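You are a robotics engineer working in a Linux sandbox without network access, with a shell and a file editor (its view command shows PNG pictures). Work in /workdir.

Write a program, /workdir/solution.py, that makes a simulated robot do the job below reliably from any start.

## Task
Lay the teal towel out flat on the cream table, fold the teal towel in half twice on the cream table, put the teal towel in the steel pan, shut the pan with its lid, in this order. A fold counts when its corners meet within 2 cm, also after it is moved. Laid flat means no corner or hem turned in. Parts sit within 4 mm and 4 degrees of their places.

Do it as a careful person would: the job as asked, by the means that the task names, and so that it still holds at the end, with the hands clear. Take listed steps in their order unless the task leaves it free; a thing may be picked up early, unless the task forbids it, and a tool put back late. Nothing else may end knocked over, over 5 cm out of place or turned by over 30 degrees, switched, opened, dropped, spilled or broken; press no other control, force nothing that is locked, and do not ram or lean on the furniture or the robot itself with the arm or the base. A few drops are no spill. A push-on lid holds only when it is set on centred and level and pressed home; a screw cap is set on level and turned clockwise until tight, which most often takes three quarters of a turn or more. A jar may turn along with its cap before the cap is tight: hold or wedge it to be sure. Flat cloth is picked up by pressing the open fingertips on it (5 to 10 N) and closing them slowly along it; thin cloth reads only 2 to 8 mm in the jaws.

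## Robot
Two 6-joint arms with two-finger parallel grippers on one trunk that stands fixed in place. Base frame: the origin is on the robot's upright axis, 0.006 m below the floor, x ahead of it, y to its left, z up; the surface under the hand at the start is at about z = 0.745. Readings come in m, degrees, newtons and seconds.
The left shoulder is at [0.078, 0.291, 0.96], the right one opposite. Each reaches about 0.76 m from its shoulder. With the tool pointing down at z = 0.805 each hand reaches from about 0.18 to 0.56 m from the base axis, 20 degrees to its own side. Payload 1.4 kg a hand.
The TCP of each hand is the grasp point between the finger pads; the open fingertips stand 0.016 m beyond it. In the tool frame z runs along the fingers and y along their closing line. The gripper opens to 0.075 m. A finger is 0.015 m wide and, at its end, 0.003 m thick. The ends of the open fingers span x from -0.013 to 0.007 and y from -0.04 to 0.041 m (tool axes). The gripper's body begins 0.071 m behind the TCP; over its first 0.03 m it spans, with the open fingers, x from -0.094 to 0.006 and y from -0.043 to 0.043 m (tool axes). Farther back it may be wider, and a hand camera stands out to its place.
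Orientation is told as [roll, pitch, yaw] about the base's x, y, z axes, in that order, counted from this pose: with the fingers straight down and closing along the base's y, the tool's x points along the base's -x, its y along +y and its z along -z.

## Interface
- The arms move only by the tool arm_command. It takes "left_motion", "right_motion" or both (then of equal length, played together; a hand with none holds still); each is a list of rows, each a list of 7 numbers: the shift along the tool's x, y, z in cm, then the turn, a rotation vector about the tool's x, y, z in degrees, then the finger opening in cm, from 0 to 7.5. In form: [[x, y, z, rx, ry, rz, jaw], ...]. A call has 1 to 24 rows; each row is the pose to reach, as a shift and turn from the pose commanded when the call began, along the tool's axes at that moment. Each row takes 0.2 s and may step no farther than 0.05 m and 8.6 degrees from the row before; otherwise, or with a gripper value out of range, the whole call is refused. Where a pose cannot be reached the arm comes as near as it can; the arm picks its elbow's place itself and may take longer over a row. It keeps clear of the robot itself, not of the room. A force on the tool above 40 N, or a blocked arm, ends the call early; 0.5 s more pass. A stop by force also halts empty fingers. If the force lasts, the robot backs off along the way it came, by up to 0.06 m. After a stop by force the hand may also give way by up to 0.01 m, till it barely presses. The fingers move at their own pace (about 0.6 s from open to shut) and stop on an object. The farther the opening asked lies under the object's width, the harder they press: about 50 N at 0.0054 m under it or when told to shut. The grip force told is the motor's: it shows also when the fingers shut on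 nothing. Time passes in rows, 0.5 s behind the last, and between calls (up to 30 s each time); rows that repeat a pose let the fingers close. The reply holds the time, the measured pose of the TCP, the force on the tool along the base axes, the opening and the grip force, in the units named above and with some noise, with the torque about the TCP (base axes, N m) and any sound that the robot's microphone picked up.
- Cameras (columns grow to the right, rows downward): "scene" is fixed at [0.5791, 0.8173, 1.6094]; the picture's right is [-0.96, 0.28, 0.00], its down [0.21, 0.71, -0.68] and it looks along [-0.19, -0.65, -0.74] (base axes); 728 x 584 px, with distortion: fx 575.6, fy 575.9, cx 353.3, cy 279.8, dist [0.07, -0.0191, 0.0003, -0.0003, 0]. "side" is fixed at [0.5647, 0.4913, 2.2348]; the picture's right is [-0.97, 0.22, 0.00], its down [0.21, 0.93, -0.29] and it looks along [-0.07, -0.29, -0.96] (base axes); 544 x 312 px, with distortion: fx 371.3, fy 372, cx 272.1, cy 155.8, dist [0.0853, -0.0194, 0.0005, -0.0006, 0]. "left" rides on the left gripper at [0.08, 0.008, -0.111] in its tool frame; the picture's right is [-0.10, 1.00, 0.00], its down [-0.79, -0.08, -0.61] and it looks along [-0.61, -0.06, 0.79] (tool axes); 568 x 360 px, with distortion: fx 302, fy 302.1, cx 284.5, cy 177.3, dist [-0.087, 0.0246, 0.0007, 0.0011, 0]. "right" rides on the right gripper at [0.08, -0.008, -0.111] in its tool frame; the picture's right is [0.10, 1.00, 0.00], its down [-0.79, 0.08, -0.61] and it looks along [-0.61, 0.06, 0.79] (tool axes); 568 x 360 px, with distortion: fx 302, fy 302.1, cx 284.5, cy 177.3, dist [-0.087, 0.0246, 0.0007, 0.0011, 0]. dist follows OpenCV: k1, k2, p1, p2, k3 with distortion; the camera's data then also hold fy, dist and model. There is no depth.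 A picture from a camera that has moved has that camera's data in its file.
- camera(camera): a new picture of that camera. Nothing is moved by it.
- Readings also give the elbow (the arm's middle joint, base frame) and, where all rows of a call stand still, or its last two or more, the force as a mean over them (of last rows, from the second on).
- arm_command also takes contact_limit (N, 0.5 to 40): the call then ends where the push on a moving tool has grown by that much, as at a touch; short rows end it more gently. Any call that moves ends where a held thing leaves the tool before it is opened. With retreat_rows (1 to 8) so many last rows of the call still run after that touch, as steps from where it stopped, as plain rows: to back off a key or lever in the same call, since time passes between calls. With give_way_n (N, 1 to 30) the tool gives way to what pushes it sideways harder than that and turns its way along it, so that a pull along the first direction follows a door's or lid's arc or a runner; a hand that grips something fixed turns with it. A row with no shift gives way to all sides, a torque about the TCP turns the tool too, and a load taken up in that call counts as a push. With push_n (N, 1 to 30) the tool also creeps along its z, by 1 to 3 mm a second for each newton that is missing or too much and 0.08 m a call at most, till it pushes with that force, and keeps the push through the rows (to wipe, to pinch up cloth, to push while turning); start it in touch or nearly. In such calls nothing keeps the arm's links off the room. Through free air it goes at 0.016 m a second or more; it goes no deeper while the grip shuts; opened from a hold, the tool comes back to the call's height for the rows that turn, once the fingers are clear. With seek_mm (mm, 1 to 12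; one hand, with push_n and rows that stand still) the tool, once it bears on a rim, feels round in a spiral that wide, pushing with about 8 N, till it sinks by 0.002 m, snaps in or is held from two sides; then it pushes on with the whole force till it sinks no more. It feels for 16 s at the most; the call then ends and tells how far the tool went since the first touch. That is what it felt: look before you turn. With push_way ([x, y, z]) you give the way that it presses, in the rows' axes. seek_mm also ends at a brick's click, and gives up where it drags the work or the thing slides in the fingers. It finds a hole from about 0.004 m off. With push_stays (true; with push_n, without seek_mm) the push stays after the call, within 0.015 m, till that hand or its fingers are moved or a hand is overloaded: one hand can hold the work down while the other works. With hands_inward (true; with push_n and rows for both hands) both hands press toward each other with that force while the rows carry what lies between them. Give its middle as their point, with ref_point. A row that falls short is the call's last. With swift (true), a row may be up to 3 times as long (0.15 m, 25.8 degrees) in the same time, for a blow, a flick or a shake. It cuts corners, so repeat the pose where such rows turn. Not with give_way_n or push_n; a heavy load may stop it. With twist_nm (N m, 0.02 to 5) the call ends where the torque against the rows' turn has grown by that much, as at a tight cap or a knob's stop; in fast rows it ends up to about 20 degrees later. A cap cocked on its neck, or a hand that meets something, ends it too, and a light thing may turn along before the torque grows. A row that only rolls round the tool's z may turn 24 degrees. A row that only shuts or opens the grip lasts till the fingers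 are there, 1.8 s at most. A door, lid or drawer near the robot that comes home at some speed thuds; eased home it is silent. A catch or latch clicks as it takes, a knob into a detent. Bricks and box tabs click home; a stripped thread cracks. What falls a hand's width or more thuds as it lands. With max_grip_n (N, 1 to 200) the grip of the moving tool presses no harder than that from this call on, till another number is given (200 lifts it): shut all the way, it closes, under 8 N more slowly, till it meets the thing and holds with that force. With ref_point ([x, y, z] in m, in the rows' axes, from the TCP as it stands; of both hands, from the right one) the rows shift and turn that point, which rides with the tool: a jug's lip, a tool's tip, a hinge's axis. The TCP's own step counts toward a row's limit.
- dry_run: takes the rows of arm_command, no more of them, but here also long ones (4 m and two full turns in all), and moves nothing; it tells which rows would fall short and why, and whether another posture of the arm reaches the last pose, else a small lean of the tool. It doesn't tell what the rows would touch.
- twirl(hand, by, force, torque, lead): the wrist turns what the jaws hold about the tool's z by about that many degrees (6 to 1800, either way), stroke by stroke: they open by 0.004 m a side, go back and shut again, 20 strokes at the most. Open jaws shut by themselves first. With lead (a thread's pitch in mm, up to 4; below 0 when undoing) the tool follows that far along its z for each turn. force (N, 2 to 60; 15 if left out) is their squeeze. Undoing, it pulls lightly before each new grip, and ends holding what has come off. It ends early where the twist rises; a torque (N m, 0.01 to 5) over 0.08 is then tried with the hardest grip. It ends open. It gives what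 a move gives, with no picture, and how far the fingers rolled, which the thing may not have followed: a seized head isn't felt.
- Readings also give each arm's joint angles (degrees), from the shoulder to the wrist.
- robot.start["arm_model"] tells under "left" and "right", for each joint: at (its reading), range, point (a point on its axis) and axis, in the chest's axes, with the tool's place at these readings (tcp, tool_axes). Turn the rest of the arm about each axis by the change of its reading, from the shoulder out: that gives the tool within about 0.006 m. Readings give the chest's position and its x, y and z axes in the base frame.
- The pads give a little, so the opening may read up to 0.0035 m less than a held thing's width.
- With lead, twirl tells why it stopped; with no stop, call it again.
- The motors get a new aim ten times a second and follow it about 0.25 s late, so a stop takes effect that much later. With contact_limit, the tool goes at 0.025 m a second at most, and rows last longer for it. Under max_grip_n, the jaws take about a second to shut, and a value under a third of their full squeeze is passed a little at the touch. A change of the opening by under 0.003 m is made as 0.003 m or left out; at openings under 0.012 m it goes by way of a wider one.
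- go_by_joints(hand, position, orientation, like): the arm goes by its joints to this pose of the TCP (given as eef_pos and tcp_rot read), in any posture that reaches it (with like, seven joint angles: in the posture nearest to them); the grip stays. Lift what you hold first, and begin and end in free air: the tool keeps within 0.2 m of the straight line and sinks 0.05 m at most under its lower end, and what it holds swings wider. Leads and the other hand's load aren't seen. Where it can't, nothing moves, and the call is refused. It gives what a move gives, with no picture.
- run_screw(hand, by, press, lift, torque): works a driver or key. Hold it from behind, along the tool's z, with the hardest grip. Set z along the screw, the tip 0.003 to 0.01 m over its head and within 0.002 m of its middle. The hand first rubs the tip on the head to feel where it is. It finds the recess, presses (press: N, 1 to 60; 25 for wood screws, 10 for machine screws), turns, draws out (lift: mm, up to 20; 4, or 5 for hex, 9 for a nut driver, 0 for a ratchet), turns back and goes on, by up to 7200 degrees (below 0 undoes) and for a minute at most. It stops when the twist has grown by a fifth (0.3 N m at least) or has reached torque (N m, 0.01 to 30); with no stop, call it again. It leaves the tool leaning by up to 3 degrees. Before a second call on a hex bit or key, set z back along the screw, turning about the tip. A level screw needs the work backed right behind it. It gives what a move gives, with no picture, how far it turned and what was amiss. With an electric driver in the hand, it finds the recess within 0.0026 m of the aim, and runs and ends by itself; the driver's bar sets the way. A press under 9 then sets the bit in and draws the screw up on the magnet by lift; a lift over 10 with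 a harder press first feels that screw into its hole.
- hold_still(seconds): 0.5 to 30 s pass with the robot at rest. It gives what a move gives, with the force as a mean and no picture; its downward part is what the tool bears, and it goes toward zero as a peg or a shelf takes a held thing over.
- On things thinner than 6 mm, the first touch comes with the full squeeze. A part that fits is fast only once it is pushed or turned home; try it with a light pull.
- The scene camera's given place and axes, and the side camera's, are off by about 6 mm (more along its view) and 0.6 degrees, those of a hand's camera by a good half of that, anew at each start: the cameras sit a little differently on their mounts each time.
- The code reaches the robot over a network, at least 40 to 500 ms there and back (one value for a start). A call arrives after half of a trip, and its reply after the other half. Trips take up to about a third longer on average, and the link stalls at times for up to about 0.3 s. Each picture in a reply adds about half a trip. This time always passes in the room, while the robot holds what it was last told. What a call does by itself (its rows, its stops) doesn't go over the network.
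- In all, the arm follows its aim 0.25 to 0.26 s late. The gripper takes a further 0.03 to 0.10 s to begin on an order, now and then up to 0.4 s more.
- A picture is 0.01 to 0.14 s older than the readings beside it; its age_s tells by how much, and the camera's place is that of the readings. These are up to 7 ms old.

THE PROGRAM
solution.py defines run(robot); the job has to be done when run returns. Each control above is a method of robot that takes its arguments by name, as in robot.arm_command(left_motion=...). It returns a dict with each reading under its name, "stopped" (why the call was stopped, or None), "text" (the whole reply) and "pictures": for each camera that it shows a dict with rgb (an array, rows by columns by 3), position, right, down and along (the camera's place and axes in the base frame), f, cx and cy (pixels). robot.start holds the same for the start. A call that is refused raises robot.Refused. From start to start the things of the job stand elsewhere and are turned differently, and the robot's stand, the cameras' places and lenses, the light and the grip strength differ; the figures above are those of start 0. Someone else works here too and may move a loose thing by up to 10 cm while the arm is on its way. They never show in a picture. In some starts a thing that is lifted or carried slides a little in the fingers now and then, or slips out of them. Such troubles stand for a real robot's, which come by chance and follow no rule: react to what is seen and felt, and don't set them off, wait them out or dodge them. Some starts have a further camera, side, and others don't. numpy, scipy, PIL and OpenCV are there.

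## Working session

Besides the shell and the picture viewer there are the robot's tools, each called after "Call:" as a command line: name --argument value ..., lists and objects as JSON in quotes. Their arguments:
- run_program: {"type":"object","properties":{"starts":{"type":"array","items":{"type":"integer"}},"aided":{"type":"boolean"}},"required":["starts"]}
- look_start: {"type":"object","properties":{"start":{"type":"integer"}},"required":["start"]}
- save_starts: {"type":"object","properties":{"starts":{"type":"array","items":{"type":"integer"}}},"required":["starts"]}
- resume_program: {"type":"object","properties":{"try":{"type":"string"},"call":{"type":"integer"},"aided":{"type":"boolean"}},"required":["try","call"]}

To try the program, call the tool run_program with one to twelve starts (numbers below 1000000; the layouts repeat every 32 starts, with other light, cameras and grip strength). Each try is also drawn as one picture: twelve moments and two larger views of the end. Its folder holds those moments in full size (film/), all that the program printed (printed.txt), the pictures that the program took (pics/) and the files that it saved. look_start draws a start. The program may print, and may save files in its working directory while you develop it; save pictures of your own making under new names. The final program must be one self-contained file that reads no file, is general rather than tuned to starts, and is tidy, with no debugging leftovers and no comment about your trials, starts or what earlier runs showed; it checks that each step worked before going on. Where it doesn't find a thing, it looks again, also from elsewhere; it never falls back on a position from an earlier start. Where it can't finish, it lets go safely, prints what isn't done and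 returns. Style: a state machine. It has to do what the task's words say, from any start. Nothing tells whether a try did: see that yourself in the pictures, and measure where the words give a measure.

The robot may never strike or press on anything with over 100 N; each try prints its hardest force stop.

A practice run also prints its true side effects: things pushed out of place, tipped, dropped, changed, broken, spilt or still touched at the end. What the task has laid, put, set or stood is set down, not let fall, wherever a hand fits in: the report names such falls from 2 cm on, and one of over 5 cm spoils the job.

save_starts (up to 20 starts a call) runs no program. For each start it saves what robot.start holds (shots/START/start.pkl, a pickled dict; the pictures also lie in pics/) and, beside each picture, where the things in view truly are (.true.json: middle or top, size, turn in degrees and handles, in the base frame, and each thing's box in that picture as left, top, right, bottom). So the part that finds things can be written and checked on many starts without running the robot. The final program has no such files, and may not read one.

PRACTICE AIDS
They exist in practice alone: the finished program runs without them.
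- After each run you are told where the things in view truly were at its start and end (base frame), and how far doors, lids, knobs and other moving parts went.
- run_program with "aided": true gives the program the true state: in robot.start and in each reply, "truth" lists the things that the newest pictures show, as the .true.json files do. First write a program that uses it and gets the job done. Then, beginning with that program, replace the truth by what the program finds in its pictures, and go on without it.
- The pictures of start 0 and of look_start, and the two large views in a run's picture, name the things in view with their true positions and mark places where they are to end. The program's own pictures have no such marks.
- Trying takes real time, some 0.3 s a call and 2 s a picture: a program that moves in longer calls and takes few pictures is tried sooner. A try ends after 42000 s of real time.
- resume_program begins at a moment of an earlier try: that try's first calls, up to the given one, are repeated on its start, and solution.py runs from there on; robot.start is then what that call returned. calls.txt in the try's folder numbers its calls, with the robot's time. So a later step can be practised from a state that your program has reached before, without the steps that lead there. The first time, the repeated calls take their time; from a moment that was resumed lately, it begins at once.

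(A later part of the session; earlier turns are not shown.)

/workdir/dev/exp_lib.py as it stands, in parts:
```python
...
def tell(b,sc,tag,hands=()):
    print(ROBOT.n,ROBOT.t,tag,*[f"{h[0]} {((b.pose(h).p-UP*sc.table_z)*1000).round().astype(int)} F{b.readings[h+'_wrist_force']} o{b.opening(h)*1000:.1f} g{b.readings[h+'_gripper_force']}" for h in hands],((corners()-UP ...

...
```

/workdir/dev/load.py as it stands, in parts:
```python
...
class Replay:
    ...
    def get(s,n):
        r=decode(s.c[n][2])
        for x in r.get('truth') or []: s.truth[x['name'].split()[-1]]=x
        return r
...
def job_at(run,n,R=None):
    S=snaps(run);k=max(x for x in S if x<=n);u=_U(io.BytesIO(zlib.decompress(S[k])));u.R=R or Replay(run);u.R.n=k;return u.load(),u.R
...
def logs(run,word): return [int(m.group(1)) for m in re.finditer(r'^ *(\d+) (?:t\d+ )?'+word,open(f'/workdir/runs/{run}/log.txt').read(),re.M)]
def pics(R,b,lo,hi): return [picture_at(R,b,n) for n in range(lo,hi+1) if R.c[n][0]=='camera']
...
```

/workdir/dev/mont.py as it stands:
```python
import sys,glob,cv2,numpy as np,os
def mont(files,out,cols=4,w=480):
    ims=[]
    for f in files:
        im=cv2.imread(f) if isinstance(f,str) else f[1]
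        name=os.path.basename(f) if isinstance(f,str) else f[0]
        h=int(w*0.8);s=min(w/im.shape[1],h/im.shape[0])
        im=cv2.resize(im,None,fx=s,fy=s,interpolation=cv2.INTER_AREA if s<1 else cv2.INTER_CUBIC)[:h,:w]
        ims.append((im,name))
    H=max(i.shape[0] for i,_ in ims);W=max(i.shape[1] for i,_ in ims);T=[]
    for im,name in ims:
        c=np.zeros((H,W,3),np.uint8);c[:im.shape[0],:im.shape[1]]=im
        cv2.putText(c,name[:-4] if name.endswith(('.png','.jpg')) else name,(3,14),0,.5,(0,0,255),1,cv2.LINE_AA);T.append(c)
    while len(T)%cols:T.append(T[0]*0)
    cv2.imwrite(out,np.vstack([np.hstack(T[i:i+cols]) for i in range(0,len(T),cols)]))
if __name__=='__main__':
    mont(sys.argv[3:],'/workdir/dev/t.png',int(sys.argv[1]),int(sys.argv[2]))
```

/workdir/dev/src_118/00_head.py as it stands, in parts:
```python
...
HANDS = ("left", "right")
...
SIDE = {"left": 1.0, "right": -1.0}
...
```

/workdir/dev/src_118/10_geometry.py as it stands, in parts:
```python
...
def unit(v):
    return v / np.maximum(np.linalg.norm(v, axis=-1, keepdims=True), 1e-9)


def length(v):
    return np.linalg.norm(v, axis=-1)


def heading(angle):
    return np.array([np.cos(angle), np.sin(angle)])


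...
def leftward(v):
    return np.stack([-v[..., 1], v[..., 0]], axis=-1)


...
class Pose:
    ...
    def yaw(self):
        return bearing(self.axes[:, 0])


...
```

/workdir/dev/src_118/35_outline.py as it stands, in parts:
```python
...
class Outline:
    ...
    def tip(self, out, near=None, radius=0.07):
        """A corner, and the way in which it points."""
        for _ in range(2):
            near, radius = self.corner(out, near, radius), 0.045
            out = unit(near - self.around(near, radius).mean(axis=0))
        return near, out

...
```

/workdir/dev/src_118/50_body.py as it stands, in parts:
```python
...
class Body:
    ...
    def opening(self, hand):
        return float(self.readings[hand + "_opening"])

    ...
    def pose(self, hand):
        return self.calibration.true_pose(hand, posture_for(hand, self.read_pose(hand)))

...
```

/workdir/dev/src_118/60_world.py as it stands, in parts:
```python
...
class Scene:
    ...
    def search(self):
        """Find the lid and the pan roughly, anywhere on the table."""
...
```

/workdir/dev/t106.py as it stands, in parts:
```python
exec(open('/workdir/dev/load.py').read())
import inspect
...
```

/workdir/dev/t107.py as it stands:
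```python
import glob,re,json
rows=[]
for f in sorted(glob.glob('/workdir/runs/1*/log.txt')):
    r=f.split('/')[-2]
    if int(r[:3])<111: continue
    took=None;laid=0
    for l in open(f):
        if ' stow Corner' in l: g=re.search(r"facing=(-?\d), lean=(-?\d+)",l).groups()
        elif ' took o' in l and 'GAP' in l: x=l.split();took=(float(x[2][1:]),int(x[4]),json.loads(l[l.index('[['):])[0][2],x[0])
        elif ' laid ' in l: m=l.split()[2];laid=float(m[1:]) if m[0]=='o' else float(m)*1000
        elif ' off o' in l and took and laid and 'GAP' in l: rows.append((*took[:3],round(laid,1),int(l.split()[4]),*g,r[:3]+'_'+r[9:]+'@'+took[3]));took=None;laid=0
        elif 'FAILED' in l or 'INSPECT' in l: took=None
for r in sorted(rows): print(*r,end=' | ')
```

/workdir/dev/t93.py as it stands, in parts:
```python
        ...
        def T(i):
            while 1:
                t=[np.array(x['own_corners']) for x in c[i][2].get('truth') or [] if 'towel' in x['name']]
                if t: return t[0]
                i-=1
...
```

View /workdir/dev/t.png

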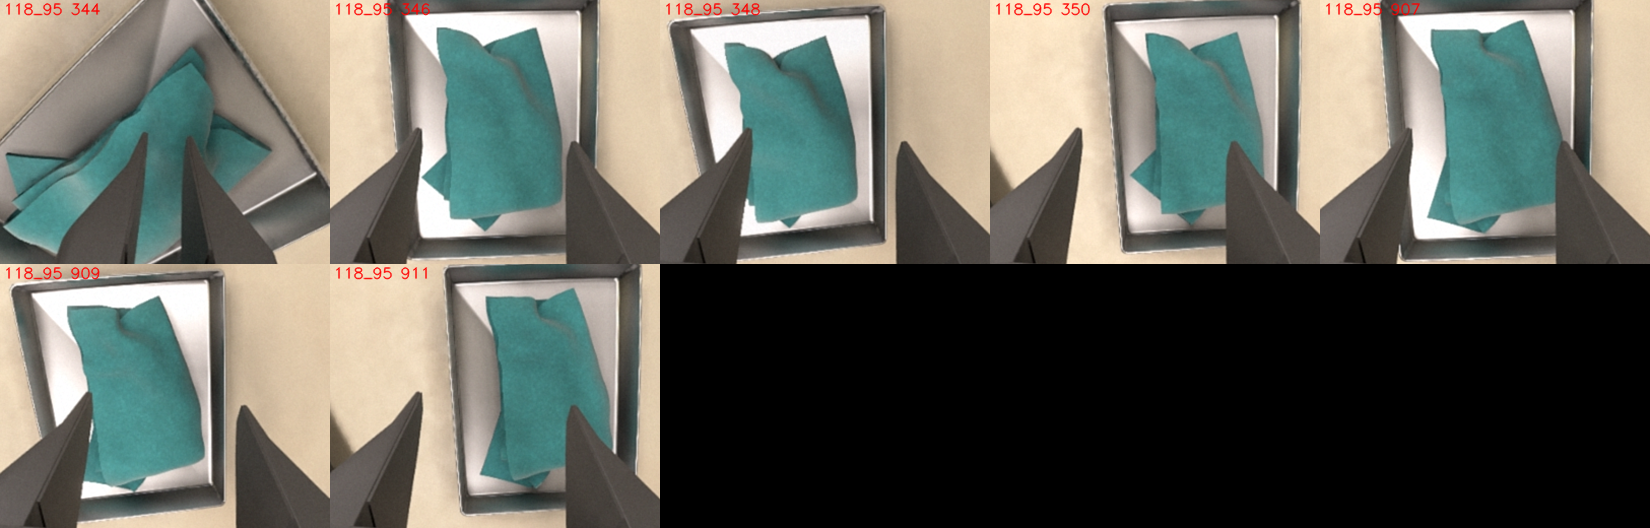

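```bash
cd /workdir && cat > dev/t108.py <<'EOF'
exec(open('/workdir/dev/load.py').read())
import contextlib
with contextlib.redirect_stdout(io.StringIO()): exec(open('/workdir/dev/t107.py').read())
for r in sorted(rows,key=lambda r:r[4]):
    run,n=r[-1].replace('_','_start').split('@');n=int(n)
    if run[:3]=='114':continue
    try: job,R=job_at(run,n)
    except Exception as e: print(run,e);continue
    b=job.body;k=next(i for i in range(n,0,-1) if R.c[i][1].get('push_n')==4);h='right' if 'right_motion' in R.c[k][1] else 'left';o=[]
    for i in (k-1,k,k+1):
        b.readings=R.c[i][2];ax=b.pose(h).axes;o.append(f"{(b.tip(h)[2]-job.scene.table_z)*1e3:.0f}(F{b.readings[h+'_wrist_force'][2]:.0f})")
    T=lambda i:np.array(next(x for x in R.c[i][2]['truth'] if 'towel' in x['name'])['own_corners'])
    j=next(i for i in range(k,0,-1) if R.c[i][0]=='camera');c=T(j);order=np.argsort(c[:,2]);b.readings=R.c[k][2]
    out=heading(b.yaw(h))*int(r[5]);d=(c[order]-b.tip(h))[:,:2]
    b.readings=R.c[n-1][2];e=T(n)[order]-b.tip(h)
    ops=[round(R.c[i][2][h+'_opening']*1e3) for i in range(k+1,n+6) if h+'_opening' in R.c[i][2]]
    print(r[-1],r[4],'z',*o,'deep',(d@out*1e3).round().astype(int),'lat',(d@leftward(out)*1e3).round().astype(int),'up',(e[:,2]*1e3).round().astype(int),*ops,'g',R.c[n-1][2][h+'_gripper_force'])
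EOF
python3 dev/t108.py
```

```text
113_75@655 12 z 7(F2) 5(F4) -1(F13) deep [18 13 21  3] lat [14 20 12 16] up [ 2  7 25 25] 16 14 14 12 10 10 8 g 10.0
115_83@408 12 z 10(F2) 7(F4) 6(F1) deep [19 28 30 17] lat [26 24 24 27] up [ 3 10 22 19] 49 22 19 19 19 19 18 18 16 g 11.9
115_82@660 13 z 3(F3) -1(F3) -0(F0) deep [15 11 17 12] lat [10 11 15  4] up [ 0 16 20 41] 30 12 12 12 11 9 9 9 g 9.9
118_88@624 13 z 7(F3) 5(F4) 2(F11) deep [25 22 31 13] lat [13 20 12 14] up [ 9 15 19 35] 16 15 15 15 13 12 12 11 g 10.6
118_90@406 13 z 3(F1) 2(F3) -0(F12) deep [13 12 11 18] lat [18 19 23 14] up [10 20 29 35] 15 12 12 12 10 10 10 g 11.4
118_94@703 13 z 3(F1) 3(F3) 2(F11) deep [14 12 23  7] lat [18  7  9 16] up [ 6  5 27 40] 12 10 10 10 7 6 6 6 g 11.9
113_69@373 14 z 4(F0) 1(F4) -4(F12) deep [19 24 18  9] lat [17 13 20 10] up [ 6 28 29 40] 14 12 12 10 10 10 10 g 9.7
113_70@389 14 z 4(F2) 3(F4) -0(F11) deep [23 21 23 10] lat [22 28 15 19] up [-1 14 31 36] 14 12 10 10 9 6 6 g 15.8
115_84@812 15 z 4(F1) 3(F3) 1(F12) deep [16 13 15  8] lat [18 18 24  6] up [ 1 17 22 44] 14 12 12 12 11 9 8 8 g 9.0
113_75@389 16 z 4(F2) 1(F3) 2(F1) deep [14 19 19  8] lat [23 26 17 17] up [13 23 46 42] 55 21 19 19 18 17 16 16 g 10.9
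113_65@515 17 z 7(F2) 5(F5) 6(F2) deep [23 22 29 14] lat [24 27 17 16] up [11 21 31 37] 48 23 19 19 19 19 18 15 14 14 g 10.4
113_66@591 17 z 4(F3) 4(F2) 5(F-0) deep [-22 -21 -22  -7] lat [-16 -18 -15 -19] up [ 7 20 33 34] 18 13 12 12 12 11 11 11 11 g 11.1
115_87@867 17 z 3(F0) -0(F4) -3(F12) deep [14 12 25 10] lat [14 25 18 11] up [ 8  8 30 43] 16 15 14 14 13 12 11 11 g 11.4
113_66@290 18 z 4(F2) 2(F3) 0(F11) deep [18 19 14  5] lat [11 20 24 14] up [ 2 11 27 39] 15 12 12 12 11 8 8 8 g 10.8
115_80@416 18 z 3(F0) 1(F4) -1(F12) deep [18 24 26 11] lat [20 26 26 27] up [12 18 29 32] 19 17 17 15 14 13 13 g 9.9
118_73@312 18 z 5(F2) 3(F6) 0(F14) deep [ 4  8 14 14] lat [16 19 17  6] up [-3  8 16 38] 12 10 10 10 10 8 8 g 13.8
113_77@314 21 z 3(F-0) -2(F3) -4(F14) deep [-20 -22 -23  -9] lat [ 9 11 16  7] up [ 5 29 35 52] 10 9 9 9 9 9 9 g 13.8
113_76@676 23 z 5(F1) 3(F4) 1(F12) deep [22 19 18  7] lat [21 23 21 20] up [ 4 19 33 36] 13 11 11 11 9 8 8 8 g 10.6
118_91@304 23 z 5(F1) 4(F3) 2(F11) deep [15 16 21  7] lat [21  8 12 19] up [ 7  7 25 27] 12 10 10 10 10 7 6 6 g 12.7
115_86@894 26 z 2(F2) 2(F4) 2(F0) deep [10 12 19 14] lat [10 17 26 15] up [ 8 20 31 39] 55 13 12 11 11 10 10 10 g 9.0
115_82@303 29 z 3(F1) -0(F4) -3(F12) deep [ -7 -14 -22 -13] lat [25 13 16 11] up [ 1 20 26 44] 13 12 12 12 12 10 10 10 g 11.3
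115_81@421 32 z 3(F-1) 0(F4) -2(F11) deep [-19 -28 -31 -15] lat [-20 -15  -6 -10] up [ 7 17 41 38] 13 10 10 10 10 8 8 7 g 13.9
118_95@334 183 z 5(F3) 2(F4) -3(F12) deep [19 19 25 12] lat [14 21 22 16] up [ 4 14 20 38] 20 17 16 16 14 13 11 11 g 11.9
118_95@895 237 z 5(F2) -1(F4) -3(F12) deep [19 17 26  9] lat [12 21 22 23] up [ 1  6 23 31] 20 17 17 14 13 13 13 g 9.5
118_91@783 260 z 8(F1) 5(F4) 5(F-0) deep [  14   20   22 -167] lat [18 23 27 -5] up [-2 -1 14 17] 48 16 15 14 13 12 10 10 g 12.6
```

```bash
cd /workdir && sed -n '/^class Shape/,$p' src/35_outline.py; python3 - <<'EOF'
import glob,re
for f in sorted(glob.glob('/workdir/runs/11[358]_*/log.txt')):
    L=open(f).read().split('\n');r=f.split('/')[-2]
    for i,l in enumerate(L[:-1]):
        if ' shape ' in l and ((re.search(r'open (1.0|0.99)',l) and re.search('TAKE_HEM|GRAB',L[i+1])) or (re.search(r'GAP \d\d ',l) and re.search('GRAB',L[i+1]) and 'stack' not in L[i-2]+L[i-3]+L[i-4])):
            print(r[:3],r[9:],re.sub(r'\s+',' ',l).replace(', ',',')[:215],L[i+1].split()[2][:6])
EOF
```

```text
class Shape:
    """An outline taken as a rectangle. Its corners go by (1 far or -1 near, 1 left or -1 right)."""

    def __init__(self, outline, yaw):
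        self.outline = outline
        centre, size, angle = cv2.minAreaRect((1000 * outline.cells).astype(np.float32))
        self.centre, self.size = np.array(centre) / 1000, np.sort(size) / 1000
        self.yaw = yaw + wrap((angle + 90 * (size[0] > size[1])) * DEG - yaw, np.pi)
        self.across, self.along = heading(self.yaw), leftward(heading(self.yaw))
        self.corners = {(i, j): outline.corner(i * self.across + j * self.along)
                        for i, j in ((1, 1), (-1, 1), (-1, -1), (1, -1))}
        self.angles = {key: outline.angle_at(corner) for key, corner in self.corners.items()}
        ring = np.array(list(self.corners.values()))
        following = np.roll(ring, -1, axis=0)
        self.widths, self.lengths = length(following - ring).reshape(2, 2).T
        self.raggedness = np.percentile(segment_distance(outline.rim[:, None], ring, following).min(axis=1), 99)

    def is_neat(self, folds):
        """Whether this is the towel lying flat, after so many folds. Only the far corners are then its own."""
        widths, lengths, area, bluntness, raggedness = (
            ((0.278, 0.32), (0.425, 0.475), 0.124, 122 * DEG, 0.018),
            ((0.105, 0.175), (0.42, 0.49), 0.06, 132 * DEG, 0.03),
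            ((0.124, 0.167), (0.19, 0.243), 0.028, 140 * DEG, 0.0175))[folds]
        own = [angle for (side, _), angle in self.angles.items() if side == 1 or not folds]
        return (widths[0] < min(self.widths) and self.size[0] < widths[1] and self.outline.area > area
                and lengths[0] < min(self.lengths) and self.size[1] < lengths[1]
                and max(own) < bluntness and self.raggedness < raggedness)

    def open_hem(self, tried):
        """The long side (1 far, -1 near) that lies best spread out, with both its corners free; None if neither.

        A side counts as worse for each time that it has been tried.
        """
        blunt = (58 if self.outline.area > 0.12 else 36) * DEG

        def flaw(side):
            span = length(self.corners[side, 1] - self.corners[side, -1])
            return max(abs(span - 0.44) / 0.05, *(abs(self.angles[side, j] - 92 * DEG) / blunt for j in (1, -1)))

        sides = [side for side in (-1, 1) if flaw(side) < 1 and tried.count(side) < 2 and self.outline.area > 0.085]
        return min(sides, key=lambda side: flaw(side) + 0.6 * tried.count(side), default=None)


def hem_contrast(picture, z, start, end):
    """How clearly a hem that lies on other cloth shows, roughly along this line."""
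    cloth = np.where(cv2.erode(picture.towel, disc(2)) > 0, picture.grey, np.float32(np.nan))
    share, across = np.linspace(0, 1, 50)[:, None, None], leftward(unit(end - start))
    best = 0.0
    for slant in np.arange(-0.03, 0.031, 0.002):
        aside = np.arange(-0.04, 0.04, 0.001)[:, None] + slant * (share - 0.5)
        strip = sample(cloth, picture.project(at_height(start + share * (end - start) + aside * across, z)), np.nan)
        dips = np.nan_to_num(np.clip(strip[:, :-6] + strip[:, 6:] - 2 * strip[:, 3:-3], -0.25, 0.25))
        best = max(best, dips.mean(axis=0).max())
    return best
113 68  245 shape [398,248] yaw 1 area 0.036 size [153,256] w [132,146] l [224,244] ang [135,122,118,100] rag 13 | GAP 26 [[-4,-9,2],[6,-7,7],[1,0,17],[-3,17,22]] at [470,134] GRAB
113 69  398 shape [366,-371] yaw 89 area 0.025 size [163,216] w [128,125] l [187,212] ang [111,77,76,76] rag 37 | GAP 14 [[-6,7,9],[-2,-7,33],[1,-4,40],[6,4,49]] at [274,-442] GRAB
113 76  367 shape [396,232] yaw -1 area 0.034 size [150,245] w [142,137] l [229,224] ang [102,114,122,107] rag 12 | GAP 22 [[4,-7,3],[2,-7,8],[-1,0,21],[-4,13,24]] at [461,130] GRAB
113 76  488 shape [437,96] yaw 0 area 0.131 size [298,452] w [282,291] l [434,442] ang [100,136,111,102] rag 10 | open 1.0 [[588,316,3],[584,-129,3],[290,-123,3],[316,301,2]] TAKE_H
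115 78  664 shape [401,249] yaw 3 area 0.032 size [152,222] w [143,139] l [215,206] ang [115,101,114,97] rag 8 | GAP 16 [[-1,1,3],[6,0,9],[2,-4,14],[-9,4,25]] at [477,142] GRAB
115 81  764 shape [496,110] yaw -3 area 0.128 size [303,449] w [290,293] l [417,440] ang [90,123,97,96] rag 17 | open 1.0 [[343,-108,2],[380,299,2],[658,322,6],[638,-121,6]] TAKE_H
115 84  482 shape [399,216] yaw -2 area 0.032 size [153,232] w [136,127] l [226,208] ang [119,111,127,98] rag 19 | GAP 26 [[12,0,1],[5,0,8],[-2,-1,13],[-14,2,21]] at [466,104] GRAB
115 86  482 shape [394,-133] yaw 6 area 0.033 size [158,228] w [144,149] l [209,222] ang [74,103,118,117] rag 8 | GAP 12 [[-3,-2,4],[-4,-2,15],[1,7,22],[6,-4,29]] at [462,-19] GRAB
115 87  178 shape [429,20] yaw -4 area 0.128 size [295,456] w [287,278] l [440,434] ang [103,96,103,138] rag 13 | open 0.99 [[593,237,1],[538,-186,1],[267,-194,1],[297,248,1]] TAKE_H
118 92  249 shape [500,-33] yaw -3 area 0.120 size [298,443] w [243,294] l [440,431] ang [105,103,99,101] rag 13 | open 0.99 [[341,-248,0],[373,198,0],[635,179,8],[638,-262,2]] TAKE_H
118 92  289 shape [423,-38] yaw 0 area 0.124 size [301,446] w [286,294] l [438,441] ang [90,105,104,100] rag 15 | open 1.0 [[275,-261,2],[274,182,0],[566,181,3],[573,-259,2]] TAKE_H
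118 92  345 shape [499,-44] yaw -1 area 0.121 size [300,454] w [292,288] l [432,443] ang [35,97,104,105] rag 28 | open 1.0 [[354,-262,3],[361,177,0],[656,172,4],[646,-267,2]] GRAB
118 92  527 shape [432,-37] yaw -1 area 0.125 size [299,452] w [292,293] l [442,446] ang [70,107,106,94] rag 22 | open 1.0 [[282,-260,4],[291,187,0],[589,181,2],[578,-265,0]] TAKE_H
118 92  581 shape [497,-50] yaw 0 area 0.121 size [299,450] w [287,291] l [432,440] ang [42,99,106,102] rag 27 | open 1.0 [[357,-272,5],[356,168,0],[649,170,4],[649,-270,0]] TAKE_H
118 92  703 shape [485,-38] yaw -0 area 0.122 size [299,454] w [288,291] l [438,448] ang [41,100,101,100] rag 24 | open 1.0 [[339,-264,0],[344,181,0],[636,180,10],[635,-262,1]] TAKE_H
118 92  834 shape [467,-41] yaw -0 area 0.124 size [296,452] w [271,290] l [443,450] ang [77,100,107,103] rag 9 | open 1.0 [[318,-263,0],[324,185,0],[617,179,11],[616,-265,0]] TAKE_H
118 92  968 shape [471,-43] yaw -1 area 0.125 size [298,452] w [263,292] l [445,450] ang [93,99,101,99] rag 9 | open 1.0 [[320,-266,0],[326,182,0],[622,178,0],[618,-269,2]] TAKE_H
118 92  1091 shape [481,-36] yaw -1 area 0.122 size [300,450] w [289,293] l [439,439] ang [44,96,100,97] rag 27 | open 1.0 [[332,-260,0],[345,187,0],[637,184,0],[629,-257,0]] TAKE_H
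118 92  1129 shape [422,-43] yaw -0 area 0.124 size [302,444] w [287,291] l [436,436] ang [86,102,109,102] rag 17 | open 1.0 [[271,-263,3],[277,179,0],[569,176,0],[566,-265,0]] TAKE_H
118 92  1185 shape [495,-43] yaw 2 area 0.121 size [298,452] w [286,287] l [434,437] ang [56,101,106,99] rag 26 | open 1.0 [[360,-266,0],[348,174,0],[639,185,0],[652,-254,1]] TAKE_H
118 93  317 shape [393,269] yaw -2 area 0.034 size [147,246] w [135,138] l [222,236] ang [114,114,111,109] rag 9 | GAP 19 [[4,0,2],[0,5,8],[-4,-12,10],[-1,7,23]] at [458,152] GRAB
118 93  829 shape [493,168] yaw -0 area 0.132 size [298,449] w [278,294] l [441,440] ang [102,128,113,102] rag 14 | open 1.0 [[644,386,2],[642,-60,2],[344,-60,6],[366,368,2]] TAKE_H
118 94  511 shape [444,33] yaw 0 area 0.131 size [300,450] w [291,282] l [441,437] ang [100,110,110,138] rag 9 | open 1.0 [[594,255,4],[576,-172,1],[301,-188,1],[297,258,1]] TAKE_H
```

```bash
cd /workdir && sed -n '1,/^class Shape/p' src/35_outline.py; cat src/20_camera.py | sed -n '1,60p'; cat > dev/t109.py <<'EOF'
exec(open('/workdir/dev/load.py').read())
ims=[]
for a in sys.argv[1:]:
    run,rg=a.replace('_','_start').split(':');lo,hi=map(int,rg.split('-'));job,R=job_at(run,lo)
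    for p in pics(R,job.body,lo,hi):
        im=p.rgb[...,::-1].copy()
        for m,c in((p.towel,(0,0,255)),(p.hidden,(255,0,255))): cv2.drawContours(im,cv2.findContours((m>0).astype(np.uint8),cv2.RETR_LIST,1)[0],-1,c,1)
        ims.append((f'{run} {p.n}',im))
mont(ims,'/workdir/dev/t.png',3,560)
EOF
python3 dev/t109.py 118_92:340-345
```

```text
# ---------------------------------------------------------------- finding the towel

CLOTH = 0.005


class Outline:
    """Where the towel covers a level plane, as some pictures show it."""

    CELL = 0.002

    def __init__(self, pictures, z, centre, reach, whole=False, beside=None):
        """With whole, only the largest patch counts. With beside, the pan's place, what its walls mirror is left out."""
        self.grid = plan_grid(centre, 0, reach, self.CELL)
        teal = np.zeros(self.grid.shape[:2], bool)
        bare = surely_bare = teal if beside is None else outside(beside, OUTER_HALF, self.grid) < 0
        for picture in pictures:
            pixels = picture.project(at_height(self.grid, z))
            covered = sample(picture.towel, pixels) > 0.5
            free = ~covered & (sample(cv2.dilate(picture.hidden, disc(4)), pixels, 1.0) == 0)
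            teal, bare = teal | covered, bare | free
            surely_bare = surely_bare | free & (sample(picture.tealness, pixels) < 0.2)
        teal &= ~surely_bare
        bare &= ~teal
        labels, _ = ndimage.label(cv2.dilate(teal.astype(np.uint8), disc(3)))
        sizes = np.bincount(labels[teal], minlength=labels.max() + 1)
        self.mask = teal & (sizes[labels] >= max(60, sizes.max() * whole))
        self.cells = self.grid[self.mask]
        self.rim = self.grid[self.mask & ndimage.binary_dilation(bare & ~ndimage.binary_fill_holes(self.mask))]
        self.cut_off = self.grid[self.mask & ndimage.binary_dilation(~teal & ~bare, iterations=2)]
        self.area = len(self.cells) * self.CELL ** 2
        if len(self.rim) < 10:
            raise StepFailed("the towel wasn't seen")

    def around(self, point, radius):
        return self.cells[length(self.cells - point[:2]) < radius]

    def corner(self, out, near=None, radius=0.06):
        """The point that sticks out farthest that way."""
        cells = self.cells if near is None else self.around(near, radius)
        if len(cells) < 40:
            raise StepFailed("the towel isn't where it was expected")
        reach = cells @ unit(out)
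        return cells[reach > reach.max() - 0.003].mean(axis=0) + 0.002 * unit(out)

    def square_corner(self, out, near):
        """The point of a right angle that just holds both edges, a few centimetres from the corner."""
        tip = self.corner(out, near)
        band = self.around(tip, 0.08) - tip
        band = band[np.abs(band @ out + 0.03) < 0.01]
        return tip + sum(normal * np.percentile(band @ normal, 99) / 2 for normal in (out + leftward(out), out - leftward(out)))

    def tip(self, out, near=None, radius=0.07):
        """A corner, and the way in which it points."""
        for _ in range(2):
            near, radius = self.corner(out, near, radius), 0.045
            out = unit(near - self.around(near, radius).mean(axis=0))
        return near, out

    def angle_at(self, corner, radius=0.04):
        return 2 * len(self.around(corner, radius)) * (self.CELL / radius) ** 2

    def edge(self, out, near):
        """Where the towel ends, going that way through a point."""
        aside, ahead = ((self.cells - near) @ np.column_stack([leftward(out), out])).T
        ahead = ahead[(np.abs(aside) < 0.01) & (np.abs(ahead) < 0.06)]
        if len(ahead) < 20:
            raise StepFailed("the towel isn't where it was expected")
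        return near + out * np.sort(ahead)[-5]


class Shape:


# ---------------------------------------------------------------- pictures

class Picture:
    """A picture with its lens and the pose of its camera (axes: right, down, along)."""

    def __init__(self, name, data):
        self.name = name
        self.rgb = np.asarray(data["rgb"], np.uint8)
        self.focal = np.array([data["f"], data.get("fy", data["f"])], float)
        self.middle = np.array([data["cx"], data["cy"]], float)
        self.dist = np.asarray(data.get("dist", np.zeros(5)), float)
        axes = np.column_stack([data["right"], data["down"], data["along"]])
        self.told = Pose(np.asarray(data["position"], float), turn(turn_vector(axes)))
        self.camera = self.told
        self.posture = None
        self.hidden = np.zeros(self.rgb.shape[:2], np.uint8)

    def project(self, points, camera=None):
        local = (camera or self.camera).from_base(points)
        x, y = np.moveaxis(local[..., :2] / np.maximum(local[..., 2:], 1e-3), -1, 0)
        k1, k2, p1, p2, k3 = self.dist
        r2 = np.minimum(x * x + y * y, 1.8)
        xy = np.clip(x * y, -1, 1)
        gain = 1 + r2 * (k1 + r2 * (k2 + r2 * k3))
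        bent = np.stack([x * gain + 2 * p1 * xy + p2 * (r2 + 2 * np.minimum(x * x, 1.8)),
                         y * gain + 2 * p2 * xy + p1 * (r2 + 2 * np.minimum(y * y, 1.8))], axis=-1)
        return np.clip(bent * self.focal + self.middle, -2e4, 2e4)

    def hide_balls(self, balls):
        for ball, pixel, local in zip(balls, self.project(balls[:, :3]), self.camera.from_base(balls[:, :3])):
            if local[2] > 0.45 * length(local):
                radius = self.focal[0] * ball[3] * length(local) / local[2] ** 2
                cv2.circle(self.hidden, pixel.round().astype(int).tolist(), int(radius), 1, -1)

    def hide_hull(self, points):
        local = self.camera.from_base(points)
        ahead = points[local[:, 2] > 0.4 * length(local)]
        if len(ahead) > 2:
            cv2.fillConvexPoly(self.hidden, cv2.convexHull(self.project(ahead).round().astype(np.int32)), 1)

    def hide_fingers(self, tool, jaw):
        """Mask the fingers and the body of a hand."""
        for side in (1, -1):
            self.hide_hull(tool.to_base((FINGER + [0, jaw / 2, 0]) * [1, side, 1]))
        self.hide_hull(tool.to_base(box_corners(PALM)))

    @cached_property
    def smooth(self):
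        return cv2.GaussianBlur(self.rgb.astype(np.float32), (0, 0), 0.7)

    @cached_property
    def tealness(self):
        """How much more green and blue than red each pixel is, beyond the bright table's share."""
        red, green, blue = np.moveaxis(self.smooth + 6, 2, 0)
        ratio = np.log((green + blue) / 2 / red)
        bright = red >= 0.75 * np.percentile(red[::4, ::4], 96)
        return ratio - np.percentile(ratio[bright], 30)
```

View /workdir/dev/t.png

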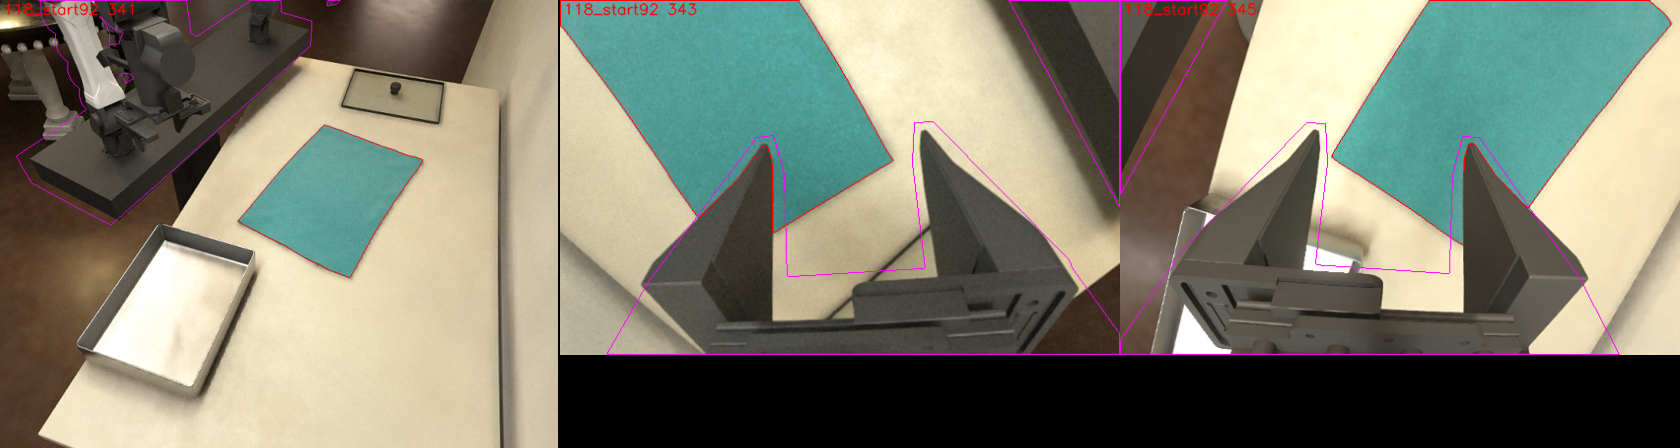

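```bash
cd /workdir && cat > dev/t110.py <<'EOF'
exec(open('/workdir/dev/load.py').read())
rows=[]
for run in sum((runs(k) for k in sys.argv[1:]),[]):
    ns=logs(run,'FOLD_ONCE')
    if not ns: continue
    R=Replay(run);ins=logs(run,'(?:INSPECT|RECOVER)')
    for n in ns:
        e=min([i for i in ins if i>n],default=None)
        if e is None or e in logs(run,'RECOVER'): continue
        job,_=job_at(run,n,R);b=job.body
        def T(i):
            while not any('towel' in x['name'] for x in R.c[i][2].get('truth') or []): i-=1
            return np.array(next(x for x in R.c[i][2]['truth'] if 'towel' in x['name'])['own_corners'])
        for h in HANDS:
            k=max(i for i in range(n,e) if R.c[i][1].get('push_n')==8 and h+'_motion' in R.c[i][1])
            b.readings=R.c[k][2];t0=b.tip(h);c=T(k);ii=np.argsort(length(c-t0))[:2];ii=ii[np.argsort(c[ii,0])];ax=unit(c[ii[1]]-c[ii[0]])
            b.readings=R.c[k+1][2];t1=b.tip(h);c1=T(k+1)
            mv=(c1[ii]-c[ii])@ax;hang=T(e-2)[ii];fin=T(e)[ii];land=T(e-1)[ii]
            rows.append((int(run[:3]),int(run[9:]),SIDE[h],*1e3*np.array([(t0-c[ii].mean(0))@ax,(t1-t0)@ax,*mv,(t1-c1[ii].mean(0))@ax,hang[0,2]-hang[1,2],(land[1]-land[0])@ax,(fin[1]-fin[0])@ax,R.c[e-2][2][h+'_opening']])))
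A=np.array(rows);np.save('dev/f1.npy',A);print('run start side aim slide mvnear mvfar after hang land fin open')
print(A[A[:,0]==A[:,0].max()].round().astype(int))
for r in set(A[:,0]):
    for s in (1,-1): m=(A[:,0]==r)&(A[:,2]==s);print(r,s,A[m,3:].mean(0).round(1),A[m,3:].std(0).round(1))
print(np.corrcoef(A[:,3:].T)[[5,7]].round(2))
EOF
python3 dev/t110.py 115 118
```

```text
run start side aim slide mvnear mvfar after hang land fin open
[[118 205   1  -4   4  19 -14  -3  -3  13  14   4]
 [118 205  -1   3   3  27 -17   1 -19   2   2   4]
 [118 205   1   6   4  29 -32  11 -18 -17 -17   4]
 [118 205  -1   1   3  27 -16  -1 -13  -4  -4   4]
 [118  73   1   5   2  25 -17   2 -20   5   5   4]
 [118  73  -1   6   4  24 -18   6 -17  -5  -5   4]
 [118  88   1   5   4  28 -27   9  -7 -13 -13   4]
 [118  88  -1   2   2  22 -17   2 -11  -3  -2   4]
 [118  88   1   6   3  26 -14   2 -11  -3  -4   4]
 [118  88  -1   4   8  34 -10   0   0   7   7   4]
 [118  90   1   6   3  23 -25  10  -4  -9  -9   4]
 [118  90  -1   0   1  21 -19   0  -8  -6  -6   4]
 [118  91   1   4   2  24 -16   3  -8 -12 -11   4]
 [118  91  -1   2   4  31 -25   3 -14 -15 -14   4]
 [118  91   1   4   4  30 -30   8  -7 -14 -14   4]
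 [118  91  -1   3   3  26 -18   2 -12  -5  -5   4]
 [118  91   1   7  18  46  -1   3   1  11  12   3]
 [118  91  -1  -1   7  31 -17  -1  -1   4   5   4]
 [118  92   1   5   3  17 -14   6 -12 -15 -16   4]
 [118  92  -1   1   3  26 -18   0 -16  -7  -7   4]
 [118  92   1   7   5  39 -24   5 -11 -13 -13   3]
 [118  92  -1   1   3  25 -17   0  -5   5   5   4]
 [118  92   1   8   6  38 -31  11 -11 -19 -23   3]
 [118  92  -1   2   3  25 -18   1 -13  -4  -4   4]
 [118  92   1   5   1  12 -29  15  -9 -17 -17   4]
 [118  92  -1   3   4  26 -14   1 -20 -10 -10   3]
 [118  93   1   4   3  27 -16   1  -6  -2  -2   4]
 [118  93  -1   5  12  35  -7   3 -13  -4  -4   4]
 [118  93   1   5   4  31 -11  -1   2   9  10   4]
 [118  93  -1   2   6  27 -12   0 -17  -6  -6   4]
 [118  94   1   5   1  25 -15   1  -7 -12 -12   4]
 [118  94  -1   3   3  26 -15   0  -2   8   8   4]
 [118  94   1   4   3  26 -14   1  -7 -10 -10   4]
 [118  94  -1   6   5  29 -26   9 -14 -12 -11   4]
 [118  95   1   4   1  23 -15   1  -6   7   8   4]
 [118  95  -1   2   3  24 -14   0  -6   8   8   4]
 [118  95   1   4   2  23 -18   3  -6  -5  -5   4]
 [118  95  -1   3   3  25 -26   7 -11 -15 -15   4]
 [118  95   1   3   1  20 -18   3  -7  -5  -4   4]
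 [118  95  -1   1   3  25 -20   1   0   9   8   4]]
115.0 1 [  1.4   3.1  24.5 -17.3   1.   -5.8   3.5   3.6   4. ] [1.8 1.9 2.6 2.4 1.5 5.2 4.8 4.8 0.2]
115.0 -1 [ -0.4   3.9  26.2 -17.1  -1.1  -7.1   3.    3.1   4.1] [2.  1.6 2.5 1.9 2.2 6.8 6.8 6.8 0.1]
118.0 1 [  4.7   3.6  26.5 -19.2   4.6  -7.9  -6.1  -6.1   4. ] [ 2.4  3.6  7.6  7.8  4.5  5.1  9.9 10.5  0.3]
118.0 -1 [  2.3   4.2  26.8 -17.2   1.8 -10.6  -2.7  -2.5   4.1] [1.8 2.3 3.5 4.7 2.7 6.2 7.4 7.2 0.2]
[[-0.14  0.13 -0.01  0.22 -0.17  1.    0.63  0.62  0.07]
 [-0.41  0.14 -0.03  0.57 -0.59  0.62  1.    1.    0.11]]
```

```bash
cd /workdir && grep "0\.00[0-9]* \* along" dev/src_115/70_cloth.py; python3 - <<'EOF'
import glob,re
for f in sorted(glob.glob('/workdir/runs/11[58]_*/log.txt')):
    L=open(f).read().split('\n');r=f.split('/')[-2];o=[];st=''
    for l in L:
        m=re.match(r'\d+ t\d+ (\w+)',l)
        if m: st=m[1]
        if m and st=='GRAB': o.append('\n    G'+l.split()[0])
        if ' hang ' in l: x=re.findall(r'-?\d+',l);o.append(f"h{x[1]}/{x[4]}")
        if ' held ' in l and st in('GRAB','TAKE_TAIL'): o.append('+'.join(f"{a}{b}:{c}" for a,b,c in re.findall(r"\('(\w)', (\d), (\d+)\)",l)))
        if ' span ' in l and st=='STRETCH': o.append('S'+l.split()[-1][2:5])
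    t=' '.join(o).split('\n')
    for x in t:
        if x.count('S')>1: print(r[:3],r[9:],x.strip())
EOF
```

```text
            spot = outline.edge(out, (near + far) / 2 + 0.0025 * along) - inset * out
115 78 G664 l0:85 h425/450  r1:36 h395/364  l0:70+r1:35 S415 h420/435 l0:72+r1:29 S456 h435/448 l0:35+r2:41 S486
115 79 G500 l3:107 h425/436 r1:41 h370/373 l3:38+r1:40 S458 h425/444 l3:40+r1:33 S499
115 81 G54 l3:48 h330/365 r1:55 h335/386 l3:19+r1:87 S402 h475/468 l3:63+r1:48 S483
115 81 G465 r3:16 h270/255 l2:91 h165/161 r3:37 h415/411 l2:31+r0:38 S401 h335/348 l1:116+r3:62 S395 h450/423 l1:37+r3:85 S468
115 82 G339 r2:208 h330/319 l3:25 h215/94 r2:113 h250/251 l3:36 h430/418 l3:73+r1:40 S429 h475/448 l3:34+r1:43 S512
118 88 G58 l3:49 h300/320 r1:46 h490/512 l3:33+r1:42 S457 h300/344 l3:32+r1:39 S402 h450/426 l0:40+r1:110 S430 h370/408 l3:53+r1:45 S456
118 88 G267 l3:30 h390/383 r1:48 h380/399 l3:24+r2:80 S388 h410/422 l3:24+r1:45 S498
118 91 G417 l2:73 h190/192 r0:52 h280/288 l1:29+r3:180 S357 h490/484 l1:28+r3:46 S466
118 92 G345 l1:40 h450/455 l1:41+r3:70 S429 h360/378 l1:39+r3:92 S430 h515/494 l1:40+r3:43 S525
118 93 G317 l3:175 h370/374 r1:39 h345/363 l3:51+r1:38 S383 h310/371 l3:79+r1:42 S421 h455/461 l0:19 h355/335 l0:33+r2:43 S456
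118 93 G558 l3:36 h440/443 r1:32 h410/421 l3:23+r1:121 S425 h405/389 l3:90+r2:26 S469
118 94 G309 l3:203 h305/324 r2:22 h350/357 l3:25+r2:25 S415 h460/408 l3:86+r1:35 S455 h425/485 l3:39+r1:38 S513
118 95 G368 r3:32 h385/358 l1:85 h400/423 l1:70+r3:47 S401 h490/423 l1:43 h520/517 l1:39+r3:40 S513
```

```bash
cd /workdir && cat > dev/t111.py <<'EOF'
exec(open('/workdir/dev/load.py').read())
args=[]
for run,vals in (('118_start88',('457','402','456','498')),('118_start93',('383','456')),('115_start81',('401',)),('115_start79',('458',))):
    R=Replay(run)
    for m in re.finditer(r'(\d+) span 0\.(\d\d\d)',open(f'/workdir/runs/{run}/log.txt').read()):
        if m[2] in vals:
            n=int(m[1]);job,_=job_at(run,n-1,R);b=job.body;o=[]
            for i in range(n-6,n+1):
                if 'left_eef_pos' not in R.c[i][2]: continue
                b.readings=r=R.c[i][2];o.append(f"{length(b.tip('left')-b.tip('right'))*1e3:.0f}({r['left_wrist_force'][1]:.0f},{r['right_wrist_force'][1]:.0f})")
            c=np.array(next(x for x in r['truth'] if 'towel' in x['name'])['own_corners'])
            print(run,n,m[2],*o,'open',r['left_opening'],r['right_opening'],((c-(b.tip('left')+b.tip('right'))/2)*1e3).round().astype(int).tolist())
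EOF
python3 dev/t111.py
```

```text
118_start88 150 457 384(-4,1) 397(-1,2) 409(-0,1) 420(-3,2) 431(-3,3) 441(-3,3) 449(-5,4) open 0.0067 0.0034 [[-4, 139, -149], [-14, -260, -2], [-28, -58, -188], [-11, 228, 30]]
118_start88 182 402 341(-2,2) 357(-2,2) 368(-4,1) 380(-4,3) 388(-3,3) 395(-6,3) open 0.0064 0.0045 [[15, 157, -170], [49, -216, -95], [-19, -139, -111], [-14, 207, 28]]
118_start88 252 456 381(-1,2) 394(-1,2) 408(-2,2) 420(-2,2) 430(-2,3) 440(-2,3) 449(-4,4) open 0.0045 0.0034 [[-4, 130, -182], [-17, -266, -46], [-35, -108, -172], [-32, 239, -33]]
118_start88 374 498 423(-1,-1) 437(-1,2) 449(-2,2) 461(-2,2) 472(-4,2) 482(-3,2) 490(-3,4) open 0.0045 0.0034 [[-17, 92, -201], [-34, -279, -26], [-38, -108, -159], [-15, 262, -4]]
118_start93 388 383 329(-1,2) 323(-0,2) 348(-0,4) 359(-2,4) 368(-4,5) 376(-4,8) open 0.0043 0.0036 [[5, -19, -201], [-7, -223, 12], [2, -22, -191], [22, 197, -73]]
118_start93 543 456 382(-2,2) 395(-1,2) 408(-1,3) 414(-2,3) 423(-2,3) 440(-3,5) 449(-4,1) open 0.005 0.0043 [[-5, 204, -30], [-10, -95, -203], [-19, -262, -2], [30, 117, -168]]
115_start81 563 401 307(-0,1) 354(-0,1) 367(-2,4) 380(-1,4) 388(-1,3) 393(-4,6) open 0.0041 0.005 [[-23, -223, 17], [-20, 156, -115], [21, 199, -134], [-9, -223, -24]]
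115_start79 592 458 383(-1,3) 395(-2,1) 408(-1,2) 419(-2,3) 431(-2,3) 440(-3,3) 450(-2,4) open 0.006 0.0066 [[-8, 82, -183], [-24, -247, -24], [-4, -114, -180], [-29, 249, 13]]
```

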